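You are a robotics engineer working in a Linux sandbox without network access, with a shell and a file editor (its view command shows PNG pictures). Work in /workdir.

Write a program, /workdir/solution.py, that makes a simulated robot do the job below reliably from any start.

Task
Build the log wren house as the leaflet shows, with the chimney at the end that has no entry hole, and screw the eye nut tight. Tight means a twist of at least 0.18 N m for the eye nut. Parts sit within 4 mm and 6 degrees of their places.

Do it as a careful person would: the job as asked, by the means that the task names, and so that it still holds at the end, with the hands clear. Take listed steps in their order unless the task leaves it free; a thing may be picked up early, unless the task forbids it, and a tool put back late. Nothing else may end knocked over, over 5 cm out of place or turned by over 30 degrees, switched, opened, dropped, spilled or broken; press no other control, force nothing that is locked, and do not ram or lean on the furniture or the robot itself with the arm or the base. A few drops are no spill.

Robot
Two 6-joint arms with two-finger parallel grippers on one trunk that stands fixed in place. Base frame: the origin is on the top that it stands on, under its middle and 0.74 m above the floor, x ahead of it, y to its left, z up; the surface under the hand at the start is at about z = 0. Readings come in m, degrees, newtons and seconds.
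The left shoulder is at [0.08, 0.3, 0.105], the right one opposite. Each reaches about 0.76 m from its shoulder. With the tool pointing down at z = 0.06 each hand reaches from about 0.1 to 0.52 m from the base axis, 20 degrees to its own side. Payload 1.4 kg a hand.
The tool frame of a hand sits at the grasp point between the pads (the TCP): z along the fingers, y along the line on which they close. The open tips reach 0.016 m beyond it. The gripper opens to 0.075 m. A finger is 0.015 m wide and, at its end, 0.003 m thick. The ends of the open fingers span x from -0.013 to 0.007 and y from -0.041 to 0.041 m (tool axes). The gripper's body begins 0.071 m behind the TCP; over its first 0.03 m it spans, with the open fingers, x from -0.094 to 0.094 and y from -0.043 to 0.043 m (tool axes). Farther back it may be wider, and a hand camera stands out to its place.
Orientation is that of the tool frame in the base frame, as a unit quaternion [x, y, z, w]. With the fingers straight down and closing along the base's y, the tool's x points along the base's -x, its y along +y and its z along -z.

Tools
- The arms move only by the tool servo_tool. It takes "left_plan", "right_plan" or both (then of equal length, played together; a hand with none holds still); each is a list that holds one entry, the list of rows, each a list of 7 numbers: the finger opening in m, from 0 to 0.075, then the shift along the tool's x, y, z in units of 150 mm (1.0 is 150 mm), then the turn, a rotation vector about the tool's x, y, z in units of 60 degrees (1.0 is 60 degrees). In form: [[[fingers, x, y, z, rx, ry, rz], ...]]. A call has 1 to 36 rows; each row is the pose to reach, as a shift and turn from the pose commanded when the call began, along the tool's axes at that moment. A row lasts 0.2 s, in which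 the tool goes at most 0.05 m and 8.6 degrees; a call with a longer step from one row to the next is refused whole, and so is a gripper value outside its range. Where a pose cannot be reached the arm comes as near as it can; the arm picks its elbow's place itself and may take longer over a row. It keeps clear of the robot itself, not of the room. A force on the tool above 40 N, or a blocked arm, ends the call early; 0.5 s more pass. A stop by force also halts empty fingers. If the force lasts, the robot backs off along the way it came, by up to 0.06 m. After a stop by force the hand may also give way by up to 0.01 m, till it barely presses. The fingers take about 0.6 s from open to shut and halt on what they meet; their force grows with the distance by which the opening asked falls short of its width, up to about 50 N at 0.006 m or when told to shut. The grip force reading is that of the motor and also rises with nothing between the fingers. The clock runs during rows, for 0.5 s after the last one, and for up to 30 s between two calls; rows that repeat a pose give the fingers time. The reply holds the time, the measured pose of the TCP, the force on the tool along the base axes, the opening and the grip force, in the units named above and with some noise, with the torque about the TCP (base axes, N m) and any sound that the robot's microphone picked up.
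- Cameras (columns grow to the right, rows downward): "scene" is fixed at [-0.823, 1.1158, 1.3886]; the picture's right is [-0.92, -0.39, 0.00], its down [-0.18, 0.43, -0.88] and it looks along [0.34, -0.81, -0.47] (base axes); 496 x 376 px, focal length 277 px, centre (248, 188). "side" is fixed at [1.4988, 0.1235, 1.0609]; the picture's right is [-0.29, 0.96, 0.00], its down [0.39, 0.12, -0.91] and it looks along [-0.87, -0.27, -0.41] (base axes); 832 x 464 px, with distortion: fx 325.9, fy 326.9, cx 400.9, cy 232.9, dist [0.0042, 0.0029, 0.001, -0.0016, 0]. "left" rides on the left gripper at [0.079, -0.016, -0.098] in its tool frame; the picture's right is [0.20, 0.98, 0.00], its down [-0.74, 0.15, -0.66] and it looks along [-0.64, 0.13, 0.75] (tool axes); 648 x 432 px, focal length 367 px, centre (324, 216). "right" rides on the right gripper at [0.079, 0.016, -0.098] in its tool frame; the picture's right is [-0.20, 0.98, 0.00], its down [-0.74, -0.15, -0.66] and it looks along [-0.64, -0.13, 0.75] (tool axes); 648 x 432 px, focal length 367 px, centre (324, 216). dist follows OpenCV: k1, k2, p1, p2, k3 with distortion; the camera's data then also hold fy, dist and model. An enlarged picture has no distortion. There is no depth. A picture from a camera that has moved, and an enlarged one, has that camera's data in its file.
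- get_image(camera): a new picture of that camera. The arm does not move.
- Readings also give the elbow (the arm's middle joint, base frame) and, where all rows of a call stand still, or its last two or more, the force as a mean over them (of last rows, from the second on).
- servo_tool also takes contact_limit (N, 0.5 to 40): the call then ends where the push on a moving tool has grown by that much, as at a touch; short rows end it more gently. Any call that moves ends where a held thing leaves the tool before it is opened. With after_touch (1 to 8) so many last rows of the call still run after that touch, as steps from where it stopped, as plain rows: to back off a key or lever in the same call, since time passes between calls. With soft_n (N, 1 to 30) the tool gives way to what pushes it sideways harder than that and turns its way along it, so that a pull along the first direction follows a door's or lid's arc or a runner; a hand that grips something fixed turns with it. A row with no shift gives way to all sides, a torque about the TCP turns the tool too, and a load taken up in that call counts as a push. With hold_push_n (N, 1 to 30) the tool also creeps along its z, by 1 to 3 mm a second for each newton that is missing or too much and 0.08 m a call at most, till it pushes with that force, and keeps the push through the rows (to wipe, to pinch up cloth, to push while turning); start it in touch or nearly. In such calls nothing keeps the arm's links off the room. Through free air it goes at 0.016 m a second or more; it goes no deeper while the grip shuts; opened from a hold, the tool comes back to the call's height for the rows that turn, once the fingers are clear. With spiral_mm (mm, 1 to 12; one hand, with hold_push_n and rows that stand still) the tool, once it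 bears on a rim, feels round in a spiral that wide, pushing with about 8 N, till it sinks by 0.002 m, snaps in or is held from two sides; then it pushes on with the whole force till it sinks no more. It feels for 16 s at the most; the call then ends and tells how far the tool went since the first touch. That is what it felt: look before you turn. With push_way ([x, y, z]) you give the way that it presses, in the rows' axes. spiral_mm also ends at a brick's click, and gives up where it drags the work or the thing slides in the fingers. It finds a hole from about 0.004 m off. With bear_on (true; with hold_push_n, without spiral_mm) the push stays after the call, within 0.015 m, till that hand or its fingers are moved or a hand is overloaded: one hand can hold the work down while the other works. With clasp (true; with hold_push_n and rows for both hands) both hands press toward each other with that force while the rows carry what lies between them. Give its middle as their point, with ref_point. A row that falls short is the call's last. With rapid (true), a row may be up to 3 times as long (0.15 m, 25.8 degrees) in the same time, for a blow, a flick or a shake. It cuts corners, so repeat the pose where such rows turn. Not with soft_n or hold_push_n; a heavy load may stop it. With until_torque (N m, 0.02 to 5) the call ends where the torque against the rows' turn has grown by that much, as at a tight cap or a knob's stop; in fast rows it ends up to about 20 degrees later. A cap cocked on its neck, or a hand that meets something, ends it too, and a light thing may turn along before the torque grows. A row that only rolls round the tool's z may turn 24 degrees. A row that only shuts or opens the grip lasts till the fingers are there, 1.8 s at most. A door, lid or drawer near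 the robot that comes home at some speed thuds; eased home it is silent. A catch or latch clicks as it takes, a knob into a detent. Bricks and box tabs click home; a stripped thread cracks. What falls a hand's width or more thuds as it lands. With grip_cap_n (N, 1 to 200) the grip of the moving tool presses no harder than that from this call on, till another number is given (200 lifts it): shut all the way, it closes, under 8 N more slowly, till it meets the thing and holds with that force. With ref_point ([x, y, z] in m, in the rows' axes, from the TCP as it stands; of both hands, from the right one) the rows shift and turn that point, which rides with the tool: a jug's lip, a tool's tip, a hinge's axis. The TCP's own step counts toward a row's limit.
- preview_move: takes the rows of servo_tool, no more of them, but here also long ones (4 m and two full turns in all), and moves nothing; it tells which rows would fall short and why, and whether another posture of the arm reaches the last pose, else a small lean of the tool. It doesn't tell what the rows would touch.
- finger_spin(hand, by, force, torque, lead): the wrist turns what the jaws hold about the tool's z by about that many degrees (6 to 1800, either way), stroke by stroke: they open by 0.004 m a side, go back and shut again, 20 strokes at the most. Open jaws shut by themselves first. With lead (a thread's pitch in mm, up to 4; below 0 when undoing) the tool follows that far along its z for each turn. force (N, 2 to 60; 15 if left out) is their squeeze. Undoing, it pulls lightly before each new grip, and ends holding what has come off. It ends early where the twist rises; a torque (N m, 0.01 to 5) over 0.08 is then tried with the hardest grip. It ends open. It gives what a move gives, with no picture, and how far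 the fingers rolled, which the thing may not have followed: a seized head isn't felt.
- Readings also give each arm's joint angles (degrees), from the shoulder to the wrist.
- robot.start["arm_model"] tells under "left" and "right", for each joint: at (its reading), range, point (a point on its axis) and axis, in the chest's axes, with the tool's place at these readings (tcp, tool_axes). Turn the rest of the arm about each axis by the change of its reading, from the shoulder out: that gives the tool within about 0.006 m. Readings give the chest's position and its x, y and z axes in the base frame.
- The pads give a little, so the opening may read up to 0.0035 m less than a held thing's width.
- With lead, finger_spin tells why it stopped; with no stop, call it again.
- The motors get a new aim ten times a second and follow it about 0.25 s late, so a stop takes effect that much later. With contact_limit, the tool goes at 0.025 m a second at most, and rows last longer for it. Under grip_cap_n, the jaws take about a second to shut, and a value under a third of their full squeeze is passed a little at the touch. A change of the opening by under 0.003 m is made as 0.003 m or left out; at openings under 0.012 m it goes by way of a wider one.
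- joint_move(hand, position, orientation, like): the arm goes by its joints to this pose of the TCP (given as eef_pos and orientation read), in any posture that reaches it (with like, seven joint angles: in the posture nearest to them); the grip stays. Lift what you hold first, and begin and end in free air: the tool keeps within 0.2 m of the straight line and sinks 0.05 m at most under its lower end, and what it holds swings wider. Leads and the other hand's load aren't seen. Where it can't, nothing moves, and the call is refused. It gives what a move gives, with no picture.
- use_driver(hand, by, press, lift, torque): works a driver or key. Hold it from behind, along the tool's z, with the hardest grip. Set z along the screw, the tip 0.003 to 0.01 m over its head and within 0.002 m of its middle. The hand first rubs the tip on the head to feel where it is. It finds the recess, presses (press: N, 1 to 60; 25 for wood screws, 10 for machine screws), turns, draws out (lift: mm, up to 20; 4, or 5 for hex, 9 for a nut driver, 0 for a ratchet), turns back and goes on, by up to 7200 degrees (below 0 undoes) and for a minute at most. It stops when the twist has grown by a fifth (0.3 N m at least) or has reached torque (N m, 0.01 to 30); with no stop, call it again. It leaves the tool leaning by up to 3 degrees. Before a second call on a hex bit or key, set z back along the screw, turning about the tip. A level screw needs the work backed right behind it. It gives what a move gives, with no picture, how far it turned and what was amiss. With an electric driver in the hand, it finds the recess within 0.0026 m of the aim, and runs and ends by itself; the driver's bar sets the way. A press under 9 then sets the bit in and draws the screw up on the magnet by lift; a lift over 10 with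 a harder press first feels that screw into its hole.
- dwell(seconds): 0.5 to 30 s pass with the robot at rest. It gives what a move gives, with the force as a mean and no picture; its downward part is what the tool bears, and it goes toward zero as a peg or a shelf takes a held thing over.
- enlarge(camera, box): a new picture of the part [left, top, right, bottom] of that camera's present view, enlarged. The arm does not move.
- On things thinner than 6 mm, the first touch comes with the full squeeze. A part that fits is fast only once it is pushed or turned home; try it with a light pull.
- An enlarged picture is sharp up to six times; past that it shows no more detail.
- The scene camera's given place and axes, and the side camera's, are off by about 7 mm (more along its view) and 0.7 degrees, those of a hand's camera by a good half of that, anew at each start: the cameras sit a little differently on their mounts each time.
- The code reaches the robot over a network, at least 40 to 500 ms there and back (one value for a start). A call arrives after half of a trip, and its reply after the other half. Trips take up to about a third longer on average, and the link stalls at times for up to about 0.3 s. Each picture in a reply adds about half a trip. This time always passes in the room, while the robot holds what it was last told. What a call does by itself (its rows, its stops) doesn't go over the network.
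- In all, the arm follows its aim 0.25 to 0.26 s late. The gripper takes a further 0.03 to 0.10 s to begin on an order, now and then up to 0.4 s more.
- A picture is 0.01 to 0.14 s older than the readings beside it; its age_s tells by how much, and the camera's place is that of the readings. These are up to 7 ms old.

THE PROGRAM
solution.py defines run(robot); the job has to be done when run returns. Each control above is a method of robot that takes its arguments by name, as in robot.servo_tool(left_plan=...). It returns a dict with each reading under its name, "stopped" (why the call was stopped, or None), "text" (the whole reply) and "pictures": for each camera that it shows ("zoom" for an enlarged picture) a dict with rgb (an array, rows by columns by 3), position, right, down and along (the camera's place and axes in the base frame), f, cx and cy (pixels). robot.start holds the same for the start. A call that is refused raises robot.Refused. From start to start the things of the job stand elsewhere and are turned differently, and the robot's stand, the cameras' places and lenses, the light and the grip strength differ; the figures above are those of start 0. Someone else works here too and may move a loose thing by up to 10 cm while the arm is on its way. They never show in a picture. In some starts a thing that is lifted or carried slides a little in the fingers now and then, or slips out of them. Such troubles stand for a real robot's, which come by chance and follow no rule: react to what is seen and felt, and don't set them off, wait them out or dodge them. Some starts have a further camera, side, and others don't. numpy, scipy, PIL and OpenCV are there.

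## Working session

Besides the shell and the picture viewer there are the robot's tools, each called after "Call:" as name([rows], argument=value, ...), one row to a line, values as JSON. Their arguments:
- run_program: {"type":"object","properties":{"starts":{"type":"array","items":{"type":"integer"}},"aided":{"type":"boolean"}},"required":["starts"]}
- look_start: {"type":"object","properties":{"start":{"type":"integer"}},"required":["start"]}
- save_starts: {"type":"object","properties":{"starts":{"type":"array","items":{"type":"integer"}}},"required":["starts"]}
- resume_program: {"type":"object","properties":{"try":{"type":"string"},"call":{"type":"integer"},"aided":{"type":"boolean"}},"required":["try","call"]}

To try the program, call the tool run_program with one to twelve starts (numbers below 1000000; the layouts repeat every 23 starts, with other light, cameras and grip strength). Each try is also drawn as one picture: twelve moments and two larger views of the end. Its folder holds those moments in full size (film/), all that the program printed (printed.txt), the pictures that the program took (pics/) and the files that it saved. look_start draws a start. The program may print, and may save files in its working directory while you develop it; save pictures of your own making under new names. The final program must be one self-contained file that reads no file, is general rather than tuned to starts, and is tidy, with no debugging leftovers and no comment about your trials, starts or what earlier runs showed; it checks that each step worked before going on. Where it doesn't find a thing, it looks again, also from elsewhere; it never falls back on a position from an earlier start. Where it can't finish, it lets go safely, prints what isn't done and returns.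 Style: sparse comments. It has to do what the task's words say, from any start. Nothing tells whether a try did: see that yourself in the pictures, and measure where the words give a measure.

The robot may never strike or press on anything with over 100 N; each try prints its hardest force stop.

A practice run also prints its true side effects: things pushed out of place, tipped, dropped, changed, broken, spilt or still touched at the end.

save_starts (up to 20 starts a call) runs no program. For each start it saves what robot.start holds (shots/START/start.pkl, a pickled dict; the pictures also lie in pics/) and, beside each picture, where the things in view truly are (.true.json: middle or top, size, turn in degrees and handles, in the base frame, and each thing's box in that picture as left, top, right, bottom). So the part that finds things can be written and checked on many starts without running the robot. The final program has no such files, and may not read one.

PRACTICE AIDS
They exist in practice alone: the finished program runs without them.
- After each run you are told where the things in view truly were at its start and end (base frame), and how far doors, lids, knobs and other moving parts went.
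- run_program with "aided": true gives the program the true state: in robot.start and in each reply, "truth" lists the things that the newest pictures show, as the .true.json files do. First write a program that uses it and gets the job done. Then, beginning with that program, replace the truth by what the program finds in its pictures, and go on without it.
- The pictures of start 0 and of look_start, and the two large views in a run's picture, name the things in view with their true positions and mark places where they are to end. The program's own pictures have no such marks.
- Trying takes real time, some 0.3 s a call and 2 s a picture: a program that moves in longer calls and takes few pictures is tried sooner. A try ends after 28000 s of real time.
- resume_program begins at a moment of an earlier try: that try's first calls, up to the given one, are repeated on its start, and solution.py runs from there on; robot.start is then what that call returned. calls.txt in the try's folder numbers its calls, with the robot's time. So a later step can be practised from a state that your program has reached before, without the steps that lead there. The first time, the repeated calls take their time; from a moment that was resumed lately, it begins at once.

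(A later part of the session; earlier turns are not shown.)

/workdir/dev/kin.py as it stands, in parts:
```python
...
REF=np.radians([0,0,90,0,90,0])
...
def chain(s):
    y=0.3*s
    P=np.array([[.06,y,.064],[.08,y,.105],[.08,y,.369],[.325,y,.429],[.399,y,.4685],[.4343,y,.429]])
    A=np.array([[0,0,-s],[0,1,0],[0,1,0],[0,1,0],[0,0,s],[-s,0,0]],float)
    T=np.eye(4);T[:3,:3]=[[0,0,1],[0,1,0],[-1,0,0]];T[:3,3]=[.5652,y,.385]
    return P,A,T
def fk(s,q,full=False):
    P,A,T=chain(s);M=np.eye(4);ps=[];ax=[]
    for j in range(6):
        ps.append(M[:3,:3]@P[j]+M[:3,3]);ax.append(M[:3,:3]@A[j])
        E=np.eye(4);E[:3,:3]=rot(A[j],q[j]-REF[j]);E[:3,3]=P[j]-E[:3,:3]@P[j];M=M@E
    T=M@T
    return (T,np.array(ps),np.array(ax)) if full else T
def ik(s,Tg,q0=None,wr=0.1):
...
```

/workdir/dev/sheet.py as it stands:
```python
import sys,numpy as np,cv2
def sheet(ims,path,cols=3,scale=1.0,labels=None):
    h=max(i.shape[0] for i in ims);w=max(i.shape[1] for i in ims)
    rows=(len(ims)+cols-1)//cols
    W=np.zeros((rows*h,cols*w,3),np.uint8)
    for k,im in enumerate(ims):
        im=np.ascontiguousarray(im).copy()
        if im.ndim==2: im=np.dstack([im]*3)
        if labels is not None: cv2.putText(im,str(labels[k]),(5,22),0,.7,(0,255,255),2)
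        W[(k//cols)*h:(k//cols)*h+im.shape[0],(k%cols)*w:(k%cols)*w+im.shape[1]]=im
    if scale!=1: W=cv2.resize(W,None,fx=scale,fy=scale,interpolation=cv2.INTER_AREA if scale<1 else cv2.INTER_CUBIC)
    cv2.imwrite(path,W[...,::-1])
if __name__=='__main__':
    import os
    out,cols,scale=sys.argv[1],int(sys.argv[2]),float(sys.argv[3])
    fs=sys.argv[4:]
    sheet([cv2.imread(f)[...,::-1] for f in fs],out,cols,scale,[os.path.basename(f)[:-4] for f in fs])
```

```bash
cd /workdir; export OMP_NUM_THREADS=1 OPENBLAS_NUM_THREADS=1; (python3 dev/sfm.py runs/005_start2 > v/s2.txt; python3 dev/sfm.py runs/005_start6 > v/s6.txt) > /dev/null 2>&1 &
cd /workdir; cat > dev/fitkin.py <<'EOF'
import sys,pickle,numpy as np
sys.path.insert(0,'/workdir/dev')
from kin import *
from scipy.optimize import least_squares
np.set_printoptions(precision=2,suppress=True,linewidth=200)
S=pickle.load(open(sys.argv[1]+'/sfm.pkl','rb'))
N=len(S['R']);sd=np.array(S['s']);Q=np.radians(S['q']);CM=np.array(S['cmd'])
MASS=[1.47,.98,.47,.40,.70]
def grav(s,q):
    T,p,a=fk(s,q,True)
    com=[(p[1]+p[2])/2,(p[2]+p[3])/2,(p[3]+p[4])/2,(p[4]+p[5])/2,T[:3,3]+T[:3,:3]@[-.03,0,-.09]]
    return np.array([sum(a[j]@np.cross(com[k]-p[j],[0,0,-9.81*MASS[k]]) for k in range(max(j-1,0),5)) for j in range(6)])
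def T4(R,t):
    T=np.eye(4);T[:3,:3]=R;T[:3,3]=t;return T
def E(x):return T4(Ro.from_rotvec(x[3:]).as_matrix(),x[:3])
Tt=[T4(Ro.from_quat(S['quat'][i]).as_matrix(),S['tcp'][i]) for i in range(N)]
Cn=[T4(S['Rs'][i],S['Cs'][i]) for i in range(N)]
mount={}
for s in(1,-1):
    Ms=[np.linalg.inv(fk(s,Q[i]))@Cn[i] for i in range(N) if sd[i]==s]
    mount[s]=T4(Ro.from_matrix([m[:3,:3] for m in Ms]).mean().as_matrix(),np.mean([m[:3,3] for m in Ms],0))
    print('mount',(mount[s][:3,3]*1e3),np.std([m[:3,3] for m in Ms],0)*1e3);print(np.round(mount[s][:3,:3],4).tolist())
Qr=Q.copy()
for i in range(N):
    Qr[i]=ik(sd[i],Cn[i]@np.linalg.inv(mount[sd[i]]),Q[i])[0]
G=np.array([grav(sd[i],Qr[i]) for i in range(N)])
dirn=np.sign(CM-np.r_[CM[:1]*0,CM[:-1]])
ok=S['cnt']>50
def model(x,use):
    out=[];W=E(x[:6]);sc=1+x[6]
    for i in range(N):
        y=x[7:7+42] if sd[i]==1 else x[49:]
        dq=y[:6]+use[0]*y[12:18]*G[i]+use[1]*y[18:24]*dirn[i]+use[2]*y[24:30]*np.tanh(G[i]/.1)+use[3]*y[30:36]*(Qr[i]-Qr[sd==sd[i]].mean(0))
        B=E(y[36:42]*use[4]);O=T4(np.eye(3),[.06,.3*sd[i],0])
        P=O@B@np.linalg.inv(O)@fk(sd[i],Qr[i]+dq)@mount[sd[i]]@E(y[6:12])
        M=W@T4(S['R'][i],S['C'][i]*sc)
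        out.append(np.r_[(M[:3,3]-P[:3,3])*1e3,np.degrees(Ro.from_matrix(M[:3,:3]@P[:3,:3].T).as_rotvec())])
    return np.array(out)
for use in([0,0,0,0,0],[1,0,0,0,0],[1,1,0,0,0],[1,1,1,0,0],[1,1,1,1,0],[1,1,1,1,1]):
    f=lambda x:np.r_[(model(x,use)[ok]*[1,1,1,5,5,5]).ravel(),x*10]
    r=least_squares(f,np.zeros(91),loss='soft_l1',max_nfev=8);x=r.x
    e=model(x,use)[ok];print(use,'rms',e.std(0),'W',x[:3]*1e3,np.degrees(x[3:6]),x[6]*100)
    for y in(x[7:49],x[49:]):
        print('   off',np.degrees(y[:6]),'cam',y[6:9]*1e3,np.degrees(y[9:12]))
        for k,n in enumerate(['comp','dir','gsign','gain']):
            if use[k]:print('      ',n,np.degrees(y[12+6*k:18+6*k]))
        if use[4]:print('      base',y[36:39]*1e3,np.degrees(y[39:]))
print(G.mean(0),G.std(0))
EOF
time OMP_NUM_THREADS=1 python3 dev/fitkin.py runs/005_start1
```

```text
mount [ 78.53 -16.06 -97.  ] [0.39 0.52 0.23]
[[0.203, -0.7381, -0.6435], [0.9792, 0.1532, 0.1331], [0.0003, -0.6571, 0.7538]]
mount [ 78.77  16.31 -97.22] [0.91 1.08 0.32]
[[-0.2019, -0.7385, -0.6433], [0.9794, -0.1523, -0.1325], [-0.0001, -0.6568, 0.7541]]
[0, 0, 0, 0, 0] rms [3.84 2.39 1.94 0.57 0.39 0.18] W [-6.25 -1.47  1.19] [-0.22  0.29  0.29] 0.8616366252304328
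   off [ 0.63  0.46  0.35  0.56  0.53 -0.73] cam [-4.05  4.04 -6.38] [ 0.03 -0.53  0.54]
   off [ 1.23 -0.2   0.09 -0.03  0.79 -1.65] cam [-0.02  3.03 -4.83] [ 0.25  1.16 -1.18]
[1, 0, 0, 0, 0] rms [2.61 2.61 1.11 0.61 0.48 0.21] W [-9.42 -2.57 -2.72] [-0.27  0.34  0.31] 0.9224927978648875
   off [ 0.74  0.27  0.01  0.22  0.49 -0.69] cam [-6.57  3.58 -1.99] [ 0.02 -0.51  0.54]
       comp [-0.   -0.06  0.21  0.19  0.15  0.01]
   off [ 1.36 -0.13  0.02 -0.12  0.67 -1.52] cam [-8.28  0.17 -2.65] [ 0.23  0.96 -1.1 ]
       comp [ 0.   -0.07  0.13  0.03  0.09  0.01]
[1, 1, 0, 0, 0] rms [3.29 3.03 1.41 0.63 0.51 0.23] W [-9.95 -2.99 -2.93] [-0.25  0.34  0.26] 0.8497480196137509
   off [ 0.77  0.25 -0.    0.2   0.5  -0.69] cam [-7.19  2.99 -1.6 ] [ 0.03 -0.51  0.54]
       comp [-0.   -0.02  0.17  0.19  0.14  0.  ]
       dir [-0.04 -0.14 -0.02  0.05 -0.06  0.04]
   off [ 1.34 -0.08  0.03 -0.12  0.64 -1.48] cam [-9.48 -0.24 -1.58] [ 0.24  0.91 -1.08]
       comp [ 0.   -0.11  0.16  0.04  0.07  0.  ]
       dir [-0.16  0.1  -0.08  0.   -0.11 -0.12]
[1, 1, 1, 0, 0] rms [3.25 3.1  1.46 0.63 0.47 0.23] W [-9.73 -2.71 -2.79] [-0.22  0.36  0.25] 0.8670923991546816
   off [ 0.78  0.22 -0.    0.19  0.41 -0.68] cam [-7.14  2.94 -1.73] [ 0.1  -0.51  0.53]
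       comp [ 0.   -0.02  0.12  0.15  0.11  0.  ]
       dir [-0.05 -0.11 -0.01  0.06 -0.02  0.04]
       gsign [-0.    0.22 -0.    0.22  0.29  0.04]
   off [ 1.33 -0.08  0.03 -0.12  0.59 -1.47] cam [-9.4  -0.32 -1.32] [ 0.27  0.91 -1.07]
       comp [-0.   -0.1   0.15  0.03  0.05  0.  ]
       dir [-0.16  0.09 -0.08  0.   -0.09 -0.12]
       gsign [ 0.   -0.08  0.03  0.08  0.11  0.03]
[1, 1, 1, 1, 0] rms [3.13 3.05 1.38 0.63 0.48 0.22] W [-9.46 -2.62 -2.72] [-0.22  0.37  0.24] 0.8681011980803652
   off [ 0.78  0.21 -0.01  0.19  0.41 -0.69] cam [-7.19  2.94 -1.8 ] [ 0.11 -0.51  0.53]
       comp [-0.   -0.02  0.11  0.15  0.1   0.01]
       dir [-0.05 -0.1  -0.01  0.07 -0.02  0.02]
       gsign [-0.    0.21 -0.01  0.23  0.28  0.05]
       gain [-0.03 -0.17  0.03  0.01 -0.02  0.04]
   off [ 1.32 -0.07  0.02 -0.12  0.6  -1.47] cam [-9.22 -0.17 -1.26] [ 0.27  0.91 -1.07]
       comp [ 0.   -0.1   0.14  0.04  0.05  0.  ]
       dir [-0.16  0.09 -0.08  0.   -0.09 -0.12]
       gsign [-0.   -0.07  0.02  0.08  0.11  0.03]
       gain [ 0.03  0.04 -0.06 -0.02 -0.    0.03]
[1, 1, 1, 1, 1] rms [1.54 4.54 1.2  0.73 0.54 0.63] W [-3.53 -2.91  1.61] [-0.01  0.22 -0.04] -0.15704319480783832
   off [ 0.43  0.02  0.03  0.11  0.23 -0.62] cam [-3.83  5.87 -3.26] [ 0.06 -0.44  0.48]
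       comp [ 0.   -0.06  0.26  0.09  0.06  0.01]
       dir [-0.02 -0.03  0.02  0.07 -0.02  0.06]
       gsign [0.   0.02 0.03 0.17 0.16 0.09]
       gain [-0.   -0.03 -0.03  0.02 -0.01 -0.03]
      base [4.39 5.6  1.61] [ 0.29 -0.02 -0.43]
   off [ 0.55 -0.02 -0.   -0.04  0.33 -0.98] cam [-7.05  2.52 -2.96] [ 0.2   0.6  -0.71]
       comp [ 0.   -0.08  0.04  0.04  0.01  0.  ]
       dir [-0.05  0.01 -0.03 -0.04 -0.02 -0.07]
       gsign [-0.   -0.02 -0.    0.07  0.01  0.04]
       gain [-0.02  0.   -0.01 -0.01  0.03 -0.01]
      base [-0.86 -2.69 -3.22] [-0.36 -0.2   0.55]
[ 0.    5.94  5.33  0.39  0.18 -0.01] [0.   1.87 0.26 0.3  0.24 0.03]
real	0m47.356s
user	0m45.979s
sys	0m0.079s
```

```bash
cd /workdir; cat > dev/fitkin.py <<'EOF'
import sys,pickle,numpy as np
sys.path.insert(0,'/workdir/dev')
from kin import *
np.set_printoptions(precision=2,suppress=True,linewidth=200)
S=pickle.load(open(sys.argv[1]+'/sfm.pkl','rb'))
N=len(S['R']);sd=np.array(S['s']);Q=np.radians(S['q']);CM=np.array(S['cmd'])
MASS=[1.47,.98,.47,.40,.70]
def grav(s,q):
    T,p,a=fk(s,q,True)
    com=[(p[1]+p[2])/2,(p[2]+p[3])/2,(p[3]+p[4])/2,(p[4]+p[5])/2,T[:3,3]+T[:3,:3]@[-.03,0,-.09]]
    return np.array([sum(a[j]@np.cross(com[k]-p[j],[0,0,-9.81*MASS[k]]) for k in range(max(j-1,0),5)) for j in range(6)])
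def T4(R,t):
    T=np.eye(4);T[:3,:3]=R;T[:3,3]=t;return T
def E(x):return T4(Ro.from_rotvec(x[3:]).as_matrix(),x[:3])
def vfk(s,q):
    P,A,T=chain(s);M=np.tile(np.eye(4),(len(q),1,1))
    for j in range(6):
        Ej=np.tile(np.eye(4),(len(q),1,1));Ej[:,:3,:3]=Ro.from_rotvec(np.outer(q[:,j]-REF[j],A[j])).as_matrix();Ej[:,:3,3]=P[j]-Ej[:,:3,:3]@P[j];M=M@Ej
    return M@T
Tt=np.array([T4(Ro.from_quat(S['quat'][i]).as_matrix(),S['tcp'][i]) for i in range(N)])
Cn=np.array([T4(S['Rs'][i],S['Cs'][i]) for i in range(N)])
mount={}
for s in(1,-1):
    k=sd==s
    d=np.linalg.inv(vfk(s,Q[k]))@Tt[k];print('fk vs tcp',d[:,:3,3].mean(0)*1e3,d[:,:3,3].std(0)*1e3)
    Ms=np.linalg.inv(Tt[k])@Cn[k]
    mount[s]=T4(Ro.from_matrix(Ms[:,:3,:3]).mean().as_matrix(),Ms[:,:3,3].mean(0))
    print('mount',(mount[s][:3,3]*1e3),Ms[:,:3,3].std(0)*1e3,np.degrees(Ro.from_matrix(Ms[:,:3,:3]@mount[s][:3,:3].T).as_rotvec()).std(0))
    print((Ms[:8,:3,3]*1e3).T)
Qr=Q.copy()
G=np.array([grav(sd[i],Qr[i]) for i in range(N)])
dirn=np.sign(CM-np.r_[CM[:1]*0,CM[:-1]])
ok=S['cnt']>50
def model(x,use):
    out=np.zeros((N,6));W=E(x[:6]);sc=1+x[6]
    for s in(1,-1):
        y=x[7:7+42] if s==1 else x[49:];i=sd==s
        dq=y[:6]+use[0]*y[12:18]*G[i]+use[1]*y[18:24]*dirn[i]+use[2]*y[24:30]*np.tanh(G[i]/.1)+use[3]*y[30:36]*(Qr[i]-Qr[i].mean(0))
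        B=E(y[36:42]*use[4]);O=T4(np.eye(3),[.06,.3*s,0])
        P=O@B@np.linalg.inv(O)@vfk(s,Qr[i]+dq)@mount[s]@E(y[6:12])
        M=np.tile(np.eye(4),(i.sum(),1,1));M[:,:3,:3]=S['R'][i];M[:,:3,3]=S['C'][i]*sc;M=W@M
        out[i]=np.c_[(M[:,:3,3]-P[:,:3,3])*1e3,np.degrees(Ro.from_matrix(M[:,:3,:3]@np.swapaxes(P[:,:3,:3],1,2)).as_rotvec())]
    return out
for use in([0,0,0,0,0],[1,0,0,0,0],[1,1,0,0,0],[1,1,1,0,0],[1,1,1,1,0],[1,1,1,1,1]):
    f=lambda x:np.r_[(model(x,use)[ok]*[1,1,1,5,5,5]).ravel(),x*10]
    x=np.zeros(91)
    for it in range(8):
        r=f(x);J=np.array([(f(x+1e-6*e)-r)/1e-6 for e in np.eye(91)]).T
        w=1/np.sqrt(1+(r/(3 if it>1 else 30))**2);x-=np.linalg.lstsq(J*w[:,None],r*w,rcond=None)[0]
    e=model(x,use)[ok];print(use,'rms',e.std(0),'W',x[:3]*1e3,np.degrees(x[3:6]),x[6]*100)
    for y in(x[7:49],x[49:]):
        print('   off',np.degrees(y[:6]),'cam',y[6:9]*1e3,np.degrees(y[9:12]))
        for k,n in enumerate(['comp','dir','gsign','gain']):
            if use[k]:print('      ',n,np.degrees(y[12+6*k:18+6*k]))
        if use[4]:print('      base',y[36:39]*1e3,np.degrees(y[39:]))
print(G.mean(0),G.std(0))
EOF
time OMP_NUM_THREADS=1 python3 dev/fitkin.py runs/005_start1
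```

```text
fk vs tcp [-0.    0.03  0.07] [0.21 0.19 0.2 ]
mount [ 78.52 -16.09 -97.09] [0.43 0.54 0.22] [0.09 0.08 0.05]
[[ 79.14  78.94  78.51  78.19  79.13  78.64  77.89  78.44]
 [-16.7  -16.97 -17.01 -15.69 -15.64 -15.8  -15.74 -15.36]
 [-97.08 -97.16 -96.89 -97.14 -96.93 -97.4  -97.54 -97.23]]
fk vs tcp [0.   0.01 0.05] [0.24 0.21 0.18]
mount [ 78.76  16.31 -97.28] [0.92 1.09 0.33] [0.09 0.06 0.05]
[[ 78.18  79.75  77.6   80.04  78.32  79.31  76.82  77.27]
 [ 15.2   15.34  17.36  16.08  15.2   15.27  17.22  17.  ]
 [-97.15 -97.38 -97.6  -96.99 -96.66 -97.12 -97.38 -97.72]]
[0, 0, 0, 0, 0] rms [0.76 0.74 0.61 0.16 0.18 0.12] W [-13.45  -5.34   3.75] [-0.41  1.45  0.74] 1.7353465256174976
   off [-0.25  0.86 -0.02  2.11  0.45 -1.03] cam [-4.51  1.34 -2.6 ] [-0.08 -0.84  0.68]
   off [ 0.71  0.68 -0.16  0.67  0.82 -2.22] cam [-5.94  2.11 -6.37] [ 0.13  1.54 -1.52]
[1, 0, 0, 0, 0] rms [0.64 0.71 0.56 0.12 0.11 0.12] W [-14.71  -5.46   2.85] [-0.44  1.68  0.74] 1.768253521244783
   off [-0.32  0.74  0.07  1.65  0.2  -1.03] cam [-4.37  1.06 -2.45] [ 0.06 -0.76  0.74]
       comp [-0.    0.02  0.05  0.61  0.83  0.21]
   off [ 0.68  0.51 -0.83  0.31  0.66 -2.21] cam [-6.08  1.78 -6.29] [ 0.32  1.48 -1.57]
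       comp [0.   0.03 0.18 0.49 1.07 1.19]
[1, 1, 0, 0, 0] rms [0.56 0.7  0.56 0.11 0.11 0.11] W [-14.5   -5.35   2.96] [-0.42  1.69  0.76] 1.7685914007412353
   off [-0.34  0.72 -0.32  1.71  0.24 -1.04] cam [-4.28  1.04 -2.43] [ 0.05 -0.77  0.74]
       comp [ 0.    0.04  0.11  0.61  0.75 -0.15]
       dir [-0.02 -0.04  0.04  0.02 -0.03 -0.05]
   off [ 0.68  0.54 -0.93  0.34  0.64 -2.22] cam [-6.1   1.75 -6.24] [ 0.31  1.48 -1.57]
       comp [0.   0.04 0.18 0.46 0.95 0.08]
       dir [-0.06 -0.01  0.03  0.   -0.05 -0.05]
[1, 1, 1, 0, 0] rms [0.57 0.71 0.54 0.11 0.1  0.11] W [-14.64  -5.38   3.09] [-0.42  1.71  0.76] 1.7562614361011597
   off [-0.33  0.36 -0.03  1.68  0.23 -1.03] cam [-4.3   1.07 -2.44] [ 0.04 -0.77  0.74]
       comp [-0.    0.04  0.07  0.49  0.58 -0.54]
       dir [-0.02 -0.04  0.03  0.01 -0.03 -0.05]
       gsign [-0.    0.36 -0.03  0.1   0.06  0.05]
   off [ 0.69  0.28 -0.34  0.3   0.65 -2.22] cam [-6.1   1.78 -6.25] [ 0.3   1.48 -1.56]
       comp [-0.    0.04  0.13  0.31  0.66 -0.08]
       dir [-0.07 -0.    0.04  0.   -0.05 -0.05]
       gsign [-0.    0.28 -0.34  0.13  0.1   0.03]
[1, 1, 1, 1, 0] rms [0.49 0.67 0.46 0.1  0.09 0.1 ] W [-15.29  -5.16   2.12] [-0.39  1.71  0.79] 1.9664206811256226
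   off [-0.48  0.83 -0.58  1.7   0.16 -1.09] cam [-4.14  0.58 -2.51] [ 0.06 -0.79  0.79]
       comp [ 0.   -0.12  0.26  0.61  1.02 -0.67]
       dir [-0.05 -0.04 -0.    0.01 -0.03 -0.05]
       gsign [ 0.    0.83 -0.58  0.1   0.04  0.15]
       gain [ 0.3   1.54  0.55  0.36  0.23 -0.01]
   off [ 0.63  0.32 -0.09  0.13  0.61 -2.25] cam [-6.22  1.45 -6.36] [ 0.29  1.48 -1.61]
       comp [-0.    0.03  0.05  0.53  0.58  0.27]
       dir [-0.07 -0.02  0.   -0.01 -0.05 -0.04]
       gsign [-0.    0.32 -0.09  0.15  0.1   0.  ]
       gain [ 0.09  0.43  0.6   0.48 -0.02 -0.02]
[1, 1, 1, 1, 1] rms [0.48 0.63 0.44 0.09 0.09 0.1 ] W [-9.57 -2.66  2.44] [-0.24  1.12  0.03] 1.4375592400939772
   off [ 0.11  0.84 -0.43  2.03  0.28 -1.14] cam [-4.03  1.26 -2.42] [ 0.03 -0.82  0.83]
       comp [-0.   -0.12  0.21  0.48  1.01 -0.66]
       dir [-0.05 -0.04  0.    0.   -0.03 -0.06]
       gsign [-0.    0.84 -0.43  0.09  0.07  0.16]
       gain [ 0.24  1.32  0.13 -0.04  0.16 -0.01]
      base [ 9.27 -1.35 -1.12] [-0.05 -0.78 -0.11]
   off [-0.09  0.29 -0.1   0.25  0.77 -2.3 ] cam [-6.15  2.05 -5.97] [ 0.27  1.52 -1.64]
       comp [ 0.   -0.01  0.08  0.42  0.23  0.25]
       dir [-0.07 -0.01  0.01 -0.01 -0.06 -0.03]
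       gsign [-0.    0.29 -0.1   0.12  0.11  0.01]
       gain [ 0.11  0.47  0.16  0.12 -0.14 -0.02]
      base [ 0.3   4.01 -1.32] [ 0.26 -0.44 -0.09]
[ 0.    5.97  5.33  0.39  0.18 -0.01] [0.   1.87 0.26 0.3  0.24 0.03]
real	0m3.526s
user	0m3.381s
sys	0m0.048s
```

```bash
cd /workdir; cat v/s2.txt | head -4; python3 -c "
import pickle,numpy as np
p=pickle.load(open('shots/1/start.pkl','rb'))['pictures']['scene']
for n,(u,v,z) in dict(ch=(204,233,.015),nut=(241,233,.005),base=(244,184,.012),ridge=(328,123,.015),log=(299,244,.011),rodtop=(243,144,.18)).items():
    d=p['along']+p['right']*(u-p['cx'])/p['f']+p['down']*(v-p['cy'])/p['f'];print(n,(p['position']+d*(z-p['position'][2])/d[2]).round(3))
"
cat > solution.py <<'EOF'
import sys,pickle;sys.path.insert(0,'/workdir/dev')
from kin import *
def run(robot):
    V=pickle.load(open('/workdir/dev/views.pkl','rb'));D=[]
    S=pickle.load(open('/workdir/runs/005_start1/sfm.pkl','rb'))
    p=robot.start['pictures']['scene']
    def bp(u,v,z):
        d=p['along']+p['right']*(u-p['cx'])/p['f']+p['down']*(v-p['cy'])/p['f'];return p['position']+d*(z-p['position'][2])/d[2]
    o=np.array([.149,-.119,.011])-bp(299,244,.011)
    B=bp(244,184,.012)+o
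    tg=dict(ch=(bp(204,233,.015)+o,.04),nut=(bp(241,233,.005)+o,.04),ridge=(bp(328,123,.015)+o,.1),rod=(B+[0,0,.16],.04),gable=([.472,.022,.03],.09),roof=([.299,.388,.01],.11),roof2=([.224,-.323,.01],.11),
       logend=([.271+.06*.17,.212-.06*-.98*-1,.011],.035),logend2=([.267-.06*.29,-.157-.06*.956*-1*1,.011],.035),sill=(B+[-.06,.055,.005],.04),sill2=(B+[.06,-.055,.005],.04),egable=([.568,.364,.03],.09))
    pick={}
    for n,(X,rad) in tg.items():
        c=[]
        for i in range(len(S['R'])):
            x=S['R'][i].T@(np.array(X)-S['C'][i]);uv=x[:2]/x[2]*366.9+[324,216];r=rad/x[2]*366.9
            if x[2]>0 and 30<uv[0]<618 and 25<uv[1]<(150 if 200<uv[0]<480 else 200): c.append((x[2],i,uv,r,(S['C'][i]-X)/np.linalg.norm(S['C'][i]-X)))
        c.sort(key=lambda t:t[0]);ch=[]
        for t in c:
            if all(t[4]@u[4]<.96 for u in ch) and len(ch)<5:ch.append(t);pick.setdefault(t[1],[]).append((n,t[2],t[3]))
        print(n,np.round(X,3),[t[1] for t in ch])
    i=-1
    for s,h in((1,'left'),(-1,'right')):
        for q in V[s]:
            i+=1
            T=fk(s,q)
            r=robot.joint_move(hand=h,position=T[:3,3].tolist(),orientation=Ro.from_matrix(T[:3,:3]).as_quat().tolist(),like=np.insert(np.degrees(q),2,0).tolist())
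            if i not in pick:continue
            r=robot.dwell(seconds=2)
            p=robot.get_image(camera=h)['pictures'][h];Z=[]
            for n,uv,rr in pick[i]:
                hh=max(36,rr*.85);w=hh*1.5;u=np.clip(uv[0],w,648-w);v=np.clip(uv[1],hh,432-hh)
                Z.append((n,robot.enlarge(camera=h,box=[int(u-w),int(v-hh),int(u+w),int(v+hh)])['pictures']['zoom']))
            D.append(dict(s=s,i=i,cmd=q,r=r,p=p,z=Z))
    pickle.dump(D,open('data.pkl','wb'))
    print('.\n'*800)
EOF
```

```text
ch [0.179 0.127 0.015]
nut [0.187 0.03  0.005]
base [0.342 0.028 0.012]
ridge [ 0.614 -0.26   0.015]
log [ 0.159 -0.121  0.011]
rodtop [0.344 0.029 0.18 ]
```

Call:
run_program(starts=[1])

```text
start 1: the program ran to its end; ended at 263 s after 212 calls; force stops 0; side effects: none; picture: runs/006_start1/film.png
truly, at the start (base frame, m): notched log middle [0.155, 0.242, 0.011], turned -105.0 degrees; notched log middle [0.271, 0.212, 0.011], turned -100.0 degrees; notched log middle [0.322, 0.227, 0.011], turned -90.0 degrees; notched log middle [0.376, 0.213, 0.011], turned -86.0 degrees; notched log middle [0.149, -0.119, 0.011], turned 66.0 degrees; notched log middle [0.43, 0.221, 0.011], turned -91.0 degrees; notched log middle [0.485, 0.241, 0.011], turned -101.0 degrees; notched log middle [0.267, -0.157, 0.011], turned -107.0 degrees; notched log middle [0.479, -0.209, 0.011], turned -82.0 degrees; notched log middle [0.329, -0.159, 0.011], turned -91.0 degrees; notched log middle [0.377, -0.158, 0.011], turned -84.0 degrees; notched log middle [0.429, -0.195, 0.011], turned -89.0 degrees; entry gable middle [0.568, 0.364, 0.035], turned -78.0 degrees; plain gable middle [0.472, 0.022, 0.035], turned -76.0 degrees; roof board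 middle [0.299, 0.388, 0.011], turned -95.0 degrees; roof board middle [0.224, -0.323, 0.011], turned 87.0 degrees
truly, at the end (base frame, m): notched log middle [0.155, 0.242, 0.011], turned -105.0 degrees; notched log middle [0.271, 0.212, 0.011], turned -100.0 degrees; notched log middle [0.322, 0.227, 0.011], turned -90.0 degrees; notched log middle [0.376, 0.213, 0.011], turned -86.0 degrees; notched log middle [0.149, -0.119, 0.011], turned 66.0 degrees; notched log middle [0.43, 0.221, 0.011], turned -91.0 degrees; notched log middle [0.485, 0.241, 0.011], turned -101.0 degrees; notched log middle [0.267, -0.157, 0.011], turned -107.0 degrees; notched log middle [0.479, -0.209, 0.011], turned -82.0 degrees; notched log middle [0.329, -0.159, 0.011], turned -91.0 degrees; notched log middle [0.377, -0.158, 0.011], turned -84.0 degrees; notched log middle [0.429, -0.195, 0.011], turned -89.0 degrees; entry gable middle [0.568, 0.364, 0.035], turned -78.0 degrees; plain gable middle [0.472, 0.022, 0.035], turned -76.0 degrees; roof board middle [0.299, 0.388, 0.011], turned -95.0 degrees; roof board middle [0.224, -0.323, 0.011], turned 87.0 degrees
ch [0.17  0.129 0.015] [25, 31, 27, 86, 75]
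nut [0.177 0.032 0.005] [87, 1, 75, 31, 60]
ridge [ 0.605 -0.258  0.015] [64, 74, 28, 16]
rod [0.332 0.031 0.172] [16, 18, 5, 24, 87]
gable [0.472 0.022 0.03 ] [39, 83, 44, 40, 3]
roof [0.299 0.388 0.01 ] [17]
roof2 [ 0.224 -0.323  0.01 ] [85, 64, 57]
logend [0.281 0.153 0.011] [7, 36, 41, 18, 16]
logend2 [ 0.25  -0.1    0.011] [62, 71, 65, 6, 0]
sill [0.272 0.086 0.017] [34, 16, 40, 31, 87]
sill2 [ 0.392 -0.024  0.017] [50, 39, 40, 3, 77]
egable [0.568 0.364 0.03 ] [38, 0]
.
.
.
.
.
.
.
.
.
.
.
.
.
.
.
.
.
.
.
.
.
.
.
.
.
.
.
.
.
.
.
.
.
.
.
.
.
.
.
.
.
.
.
.
.
.
.
.
.
.
.
.
.
.
.
.
.
.
.
.
.
.
.
.
.
.
.
.
.
.
.
.
.
.
.
.
.
.
.
.
.
.
.
.
.
.
.
.
.
.
.
.
.
.
.
.
.
.
.
.
.
.
.
.
.
.
.
.
.
.
.
.
.
.
.
.
.
.
.
.
.
.
.
.
.
.
.
.
.
.
.
.
.
.
.
.
.
.
.
.
.
.
.
.
.
.
.
.
.
.
.
.
.
.
.
.
.
.
.
.
.
.
.
.
.
.
.
.
.
.
.
.
.
.
.
.
.
.
.
.
.
.
.
.
.
.
.
.
.
.
.
.
.
.
.
.
.
.
.
.
.
.
.
.
.
.
.
.
.
.
.
.
.
.
.
.
.
.
.
.
.
.
.
.
.
.
.
.
.
.
.
.
.
.
.
.
.
.
.
.
.
.
.
.
.
.
.
.
.
.
.
.
.
.
.
.
.
.
.
.
.
.
.
.
.
.
.
.
.
.
.
.
.
.
.
.
.
.
.
.
.
.
.
.
.
.
.
.
.
.
.
.
.
.
.
.
.
.
.
.
.
.
.
.
.
.
.
.
.
.
.
.
.
.
.
.
.
.
.
.
.
.
.
.
.
.
.
.
.
.
.
.
.
.
.
.
.
.
.
.
.
.
.
.
.
.
.
.
.
.
.
.
.
.
.
.
.
.
.
.
.
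.
.
.
.
.
.
.
.
.
.
.
.
.
.
.
.
.
.
.
.
.
.
.
.
.
.
.
.
.
.
.
.
.
.
.
.
.
.
.
.
.
.
.
.
.
.
.
.
.
.
.
.
.
.
.
.
.
.
.
.
.
.
.
.
.
.
.
.
.
.
.
.
.
.
.
.
.
.
.
.
.
.
.
.
.
.
.
.
.
.
.
.
.
.
.
.
.
.
.
.
.
.
.
.
.
.
.
.
.
.
.
.
.
.
.
.
.
.
.
.
.
.
.
.
.
.
.
.
.
.
.
.
.
.
.
.
.
.
.
.
.
.
.
.
.
.
.
.
.
.
.
.
.
.
.
.
.
.
.
.
.
.
.
.
.
.
.
.
.
.
.
.
.
.
.
.
.
.
.
.
.
.
.
.
.
.
.
.
.
.
.
.
.
.
.
.
.
.
.
.
.
.
.
.
.
.
.
.
.
.
.
.
.
.
.
.
.
.
.
.
.
.
.
.
.
.
.
.
.
.
.
.
.
.
.
.
.
.
.
.
.
.
.
.
.
.
.
.
.
.
.
.
.
.
.
.
.
.
.
.
.
.
.
.
.
.
.
.
.
.
.
.
.
.
.
.
.
.
.
.
.
.
.
.
.
.
.
.
.
.
.
.
.
.
.
.
.
.
.
.
.
.
.
.
.
.
.
.
.
.
.
.
.
.
.
.
.
.
.
.
.
.
.
.
.
.
.
.
.
.
.
.
.
.
.
.
.
.
.
.
.
.
.
.
.
.
.
.
.
.
.
.
.
.
.
.
.
.
.
.
.
.
.
.
.
.
.
.
.
.
.
.
.
.
.
.
.
.
.
.
.
.
.
.
.
.
.
.
.
.
.
.
.
.
.
.
.
.
.
.
.
.
.
.
.
.
.
.
.
.
.
.
.
.
.
.
.
.
.
.
.
.
.
.
.
.
.
.
.
.
.
.
.
.
.
.
.
.
.
```

```bash
cd /workdir; python3 -c "
import sys,pickle;sys.path.insert(0,'dev')
from sheet import *
D=pickle.load(open('runs/006_start1/data.pkl','rb'))
Z=[(n,d['i'],p) for d in D for n,p in d['z']]
for f,names in (('a',('logend','logend2')),('b',('sill','sill2')),('c',('nut','ch')),('d',('rod','ridge')),('e',('gable','egable','roof','roof2'))):
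    z=sorted([t for t in Z if t[0] in names],key=lambda t:t[:2])
    if len(z)==10: del z[4]
    sheet([t[2]['rgb'] for t in z],f'v/{f}.png',3,1,[f'{t[0]} {t[1]}' for t in z])
"
```

```text
(no output)
```

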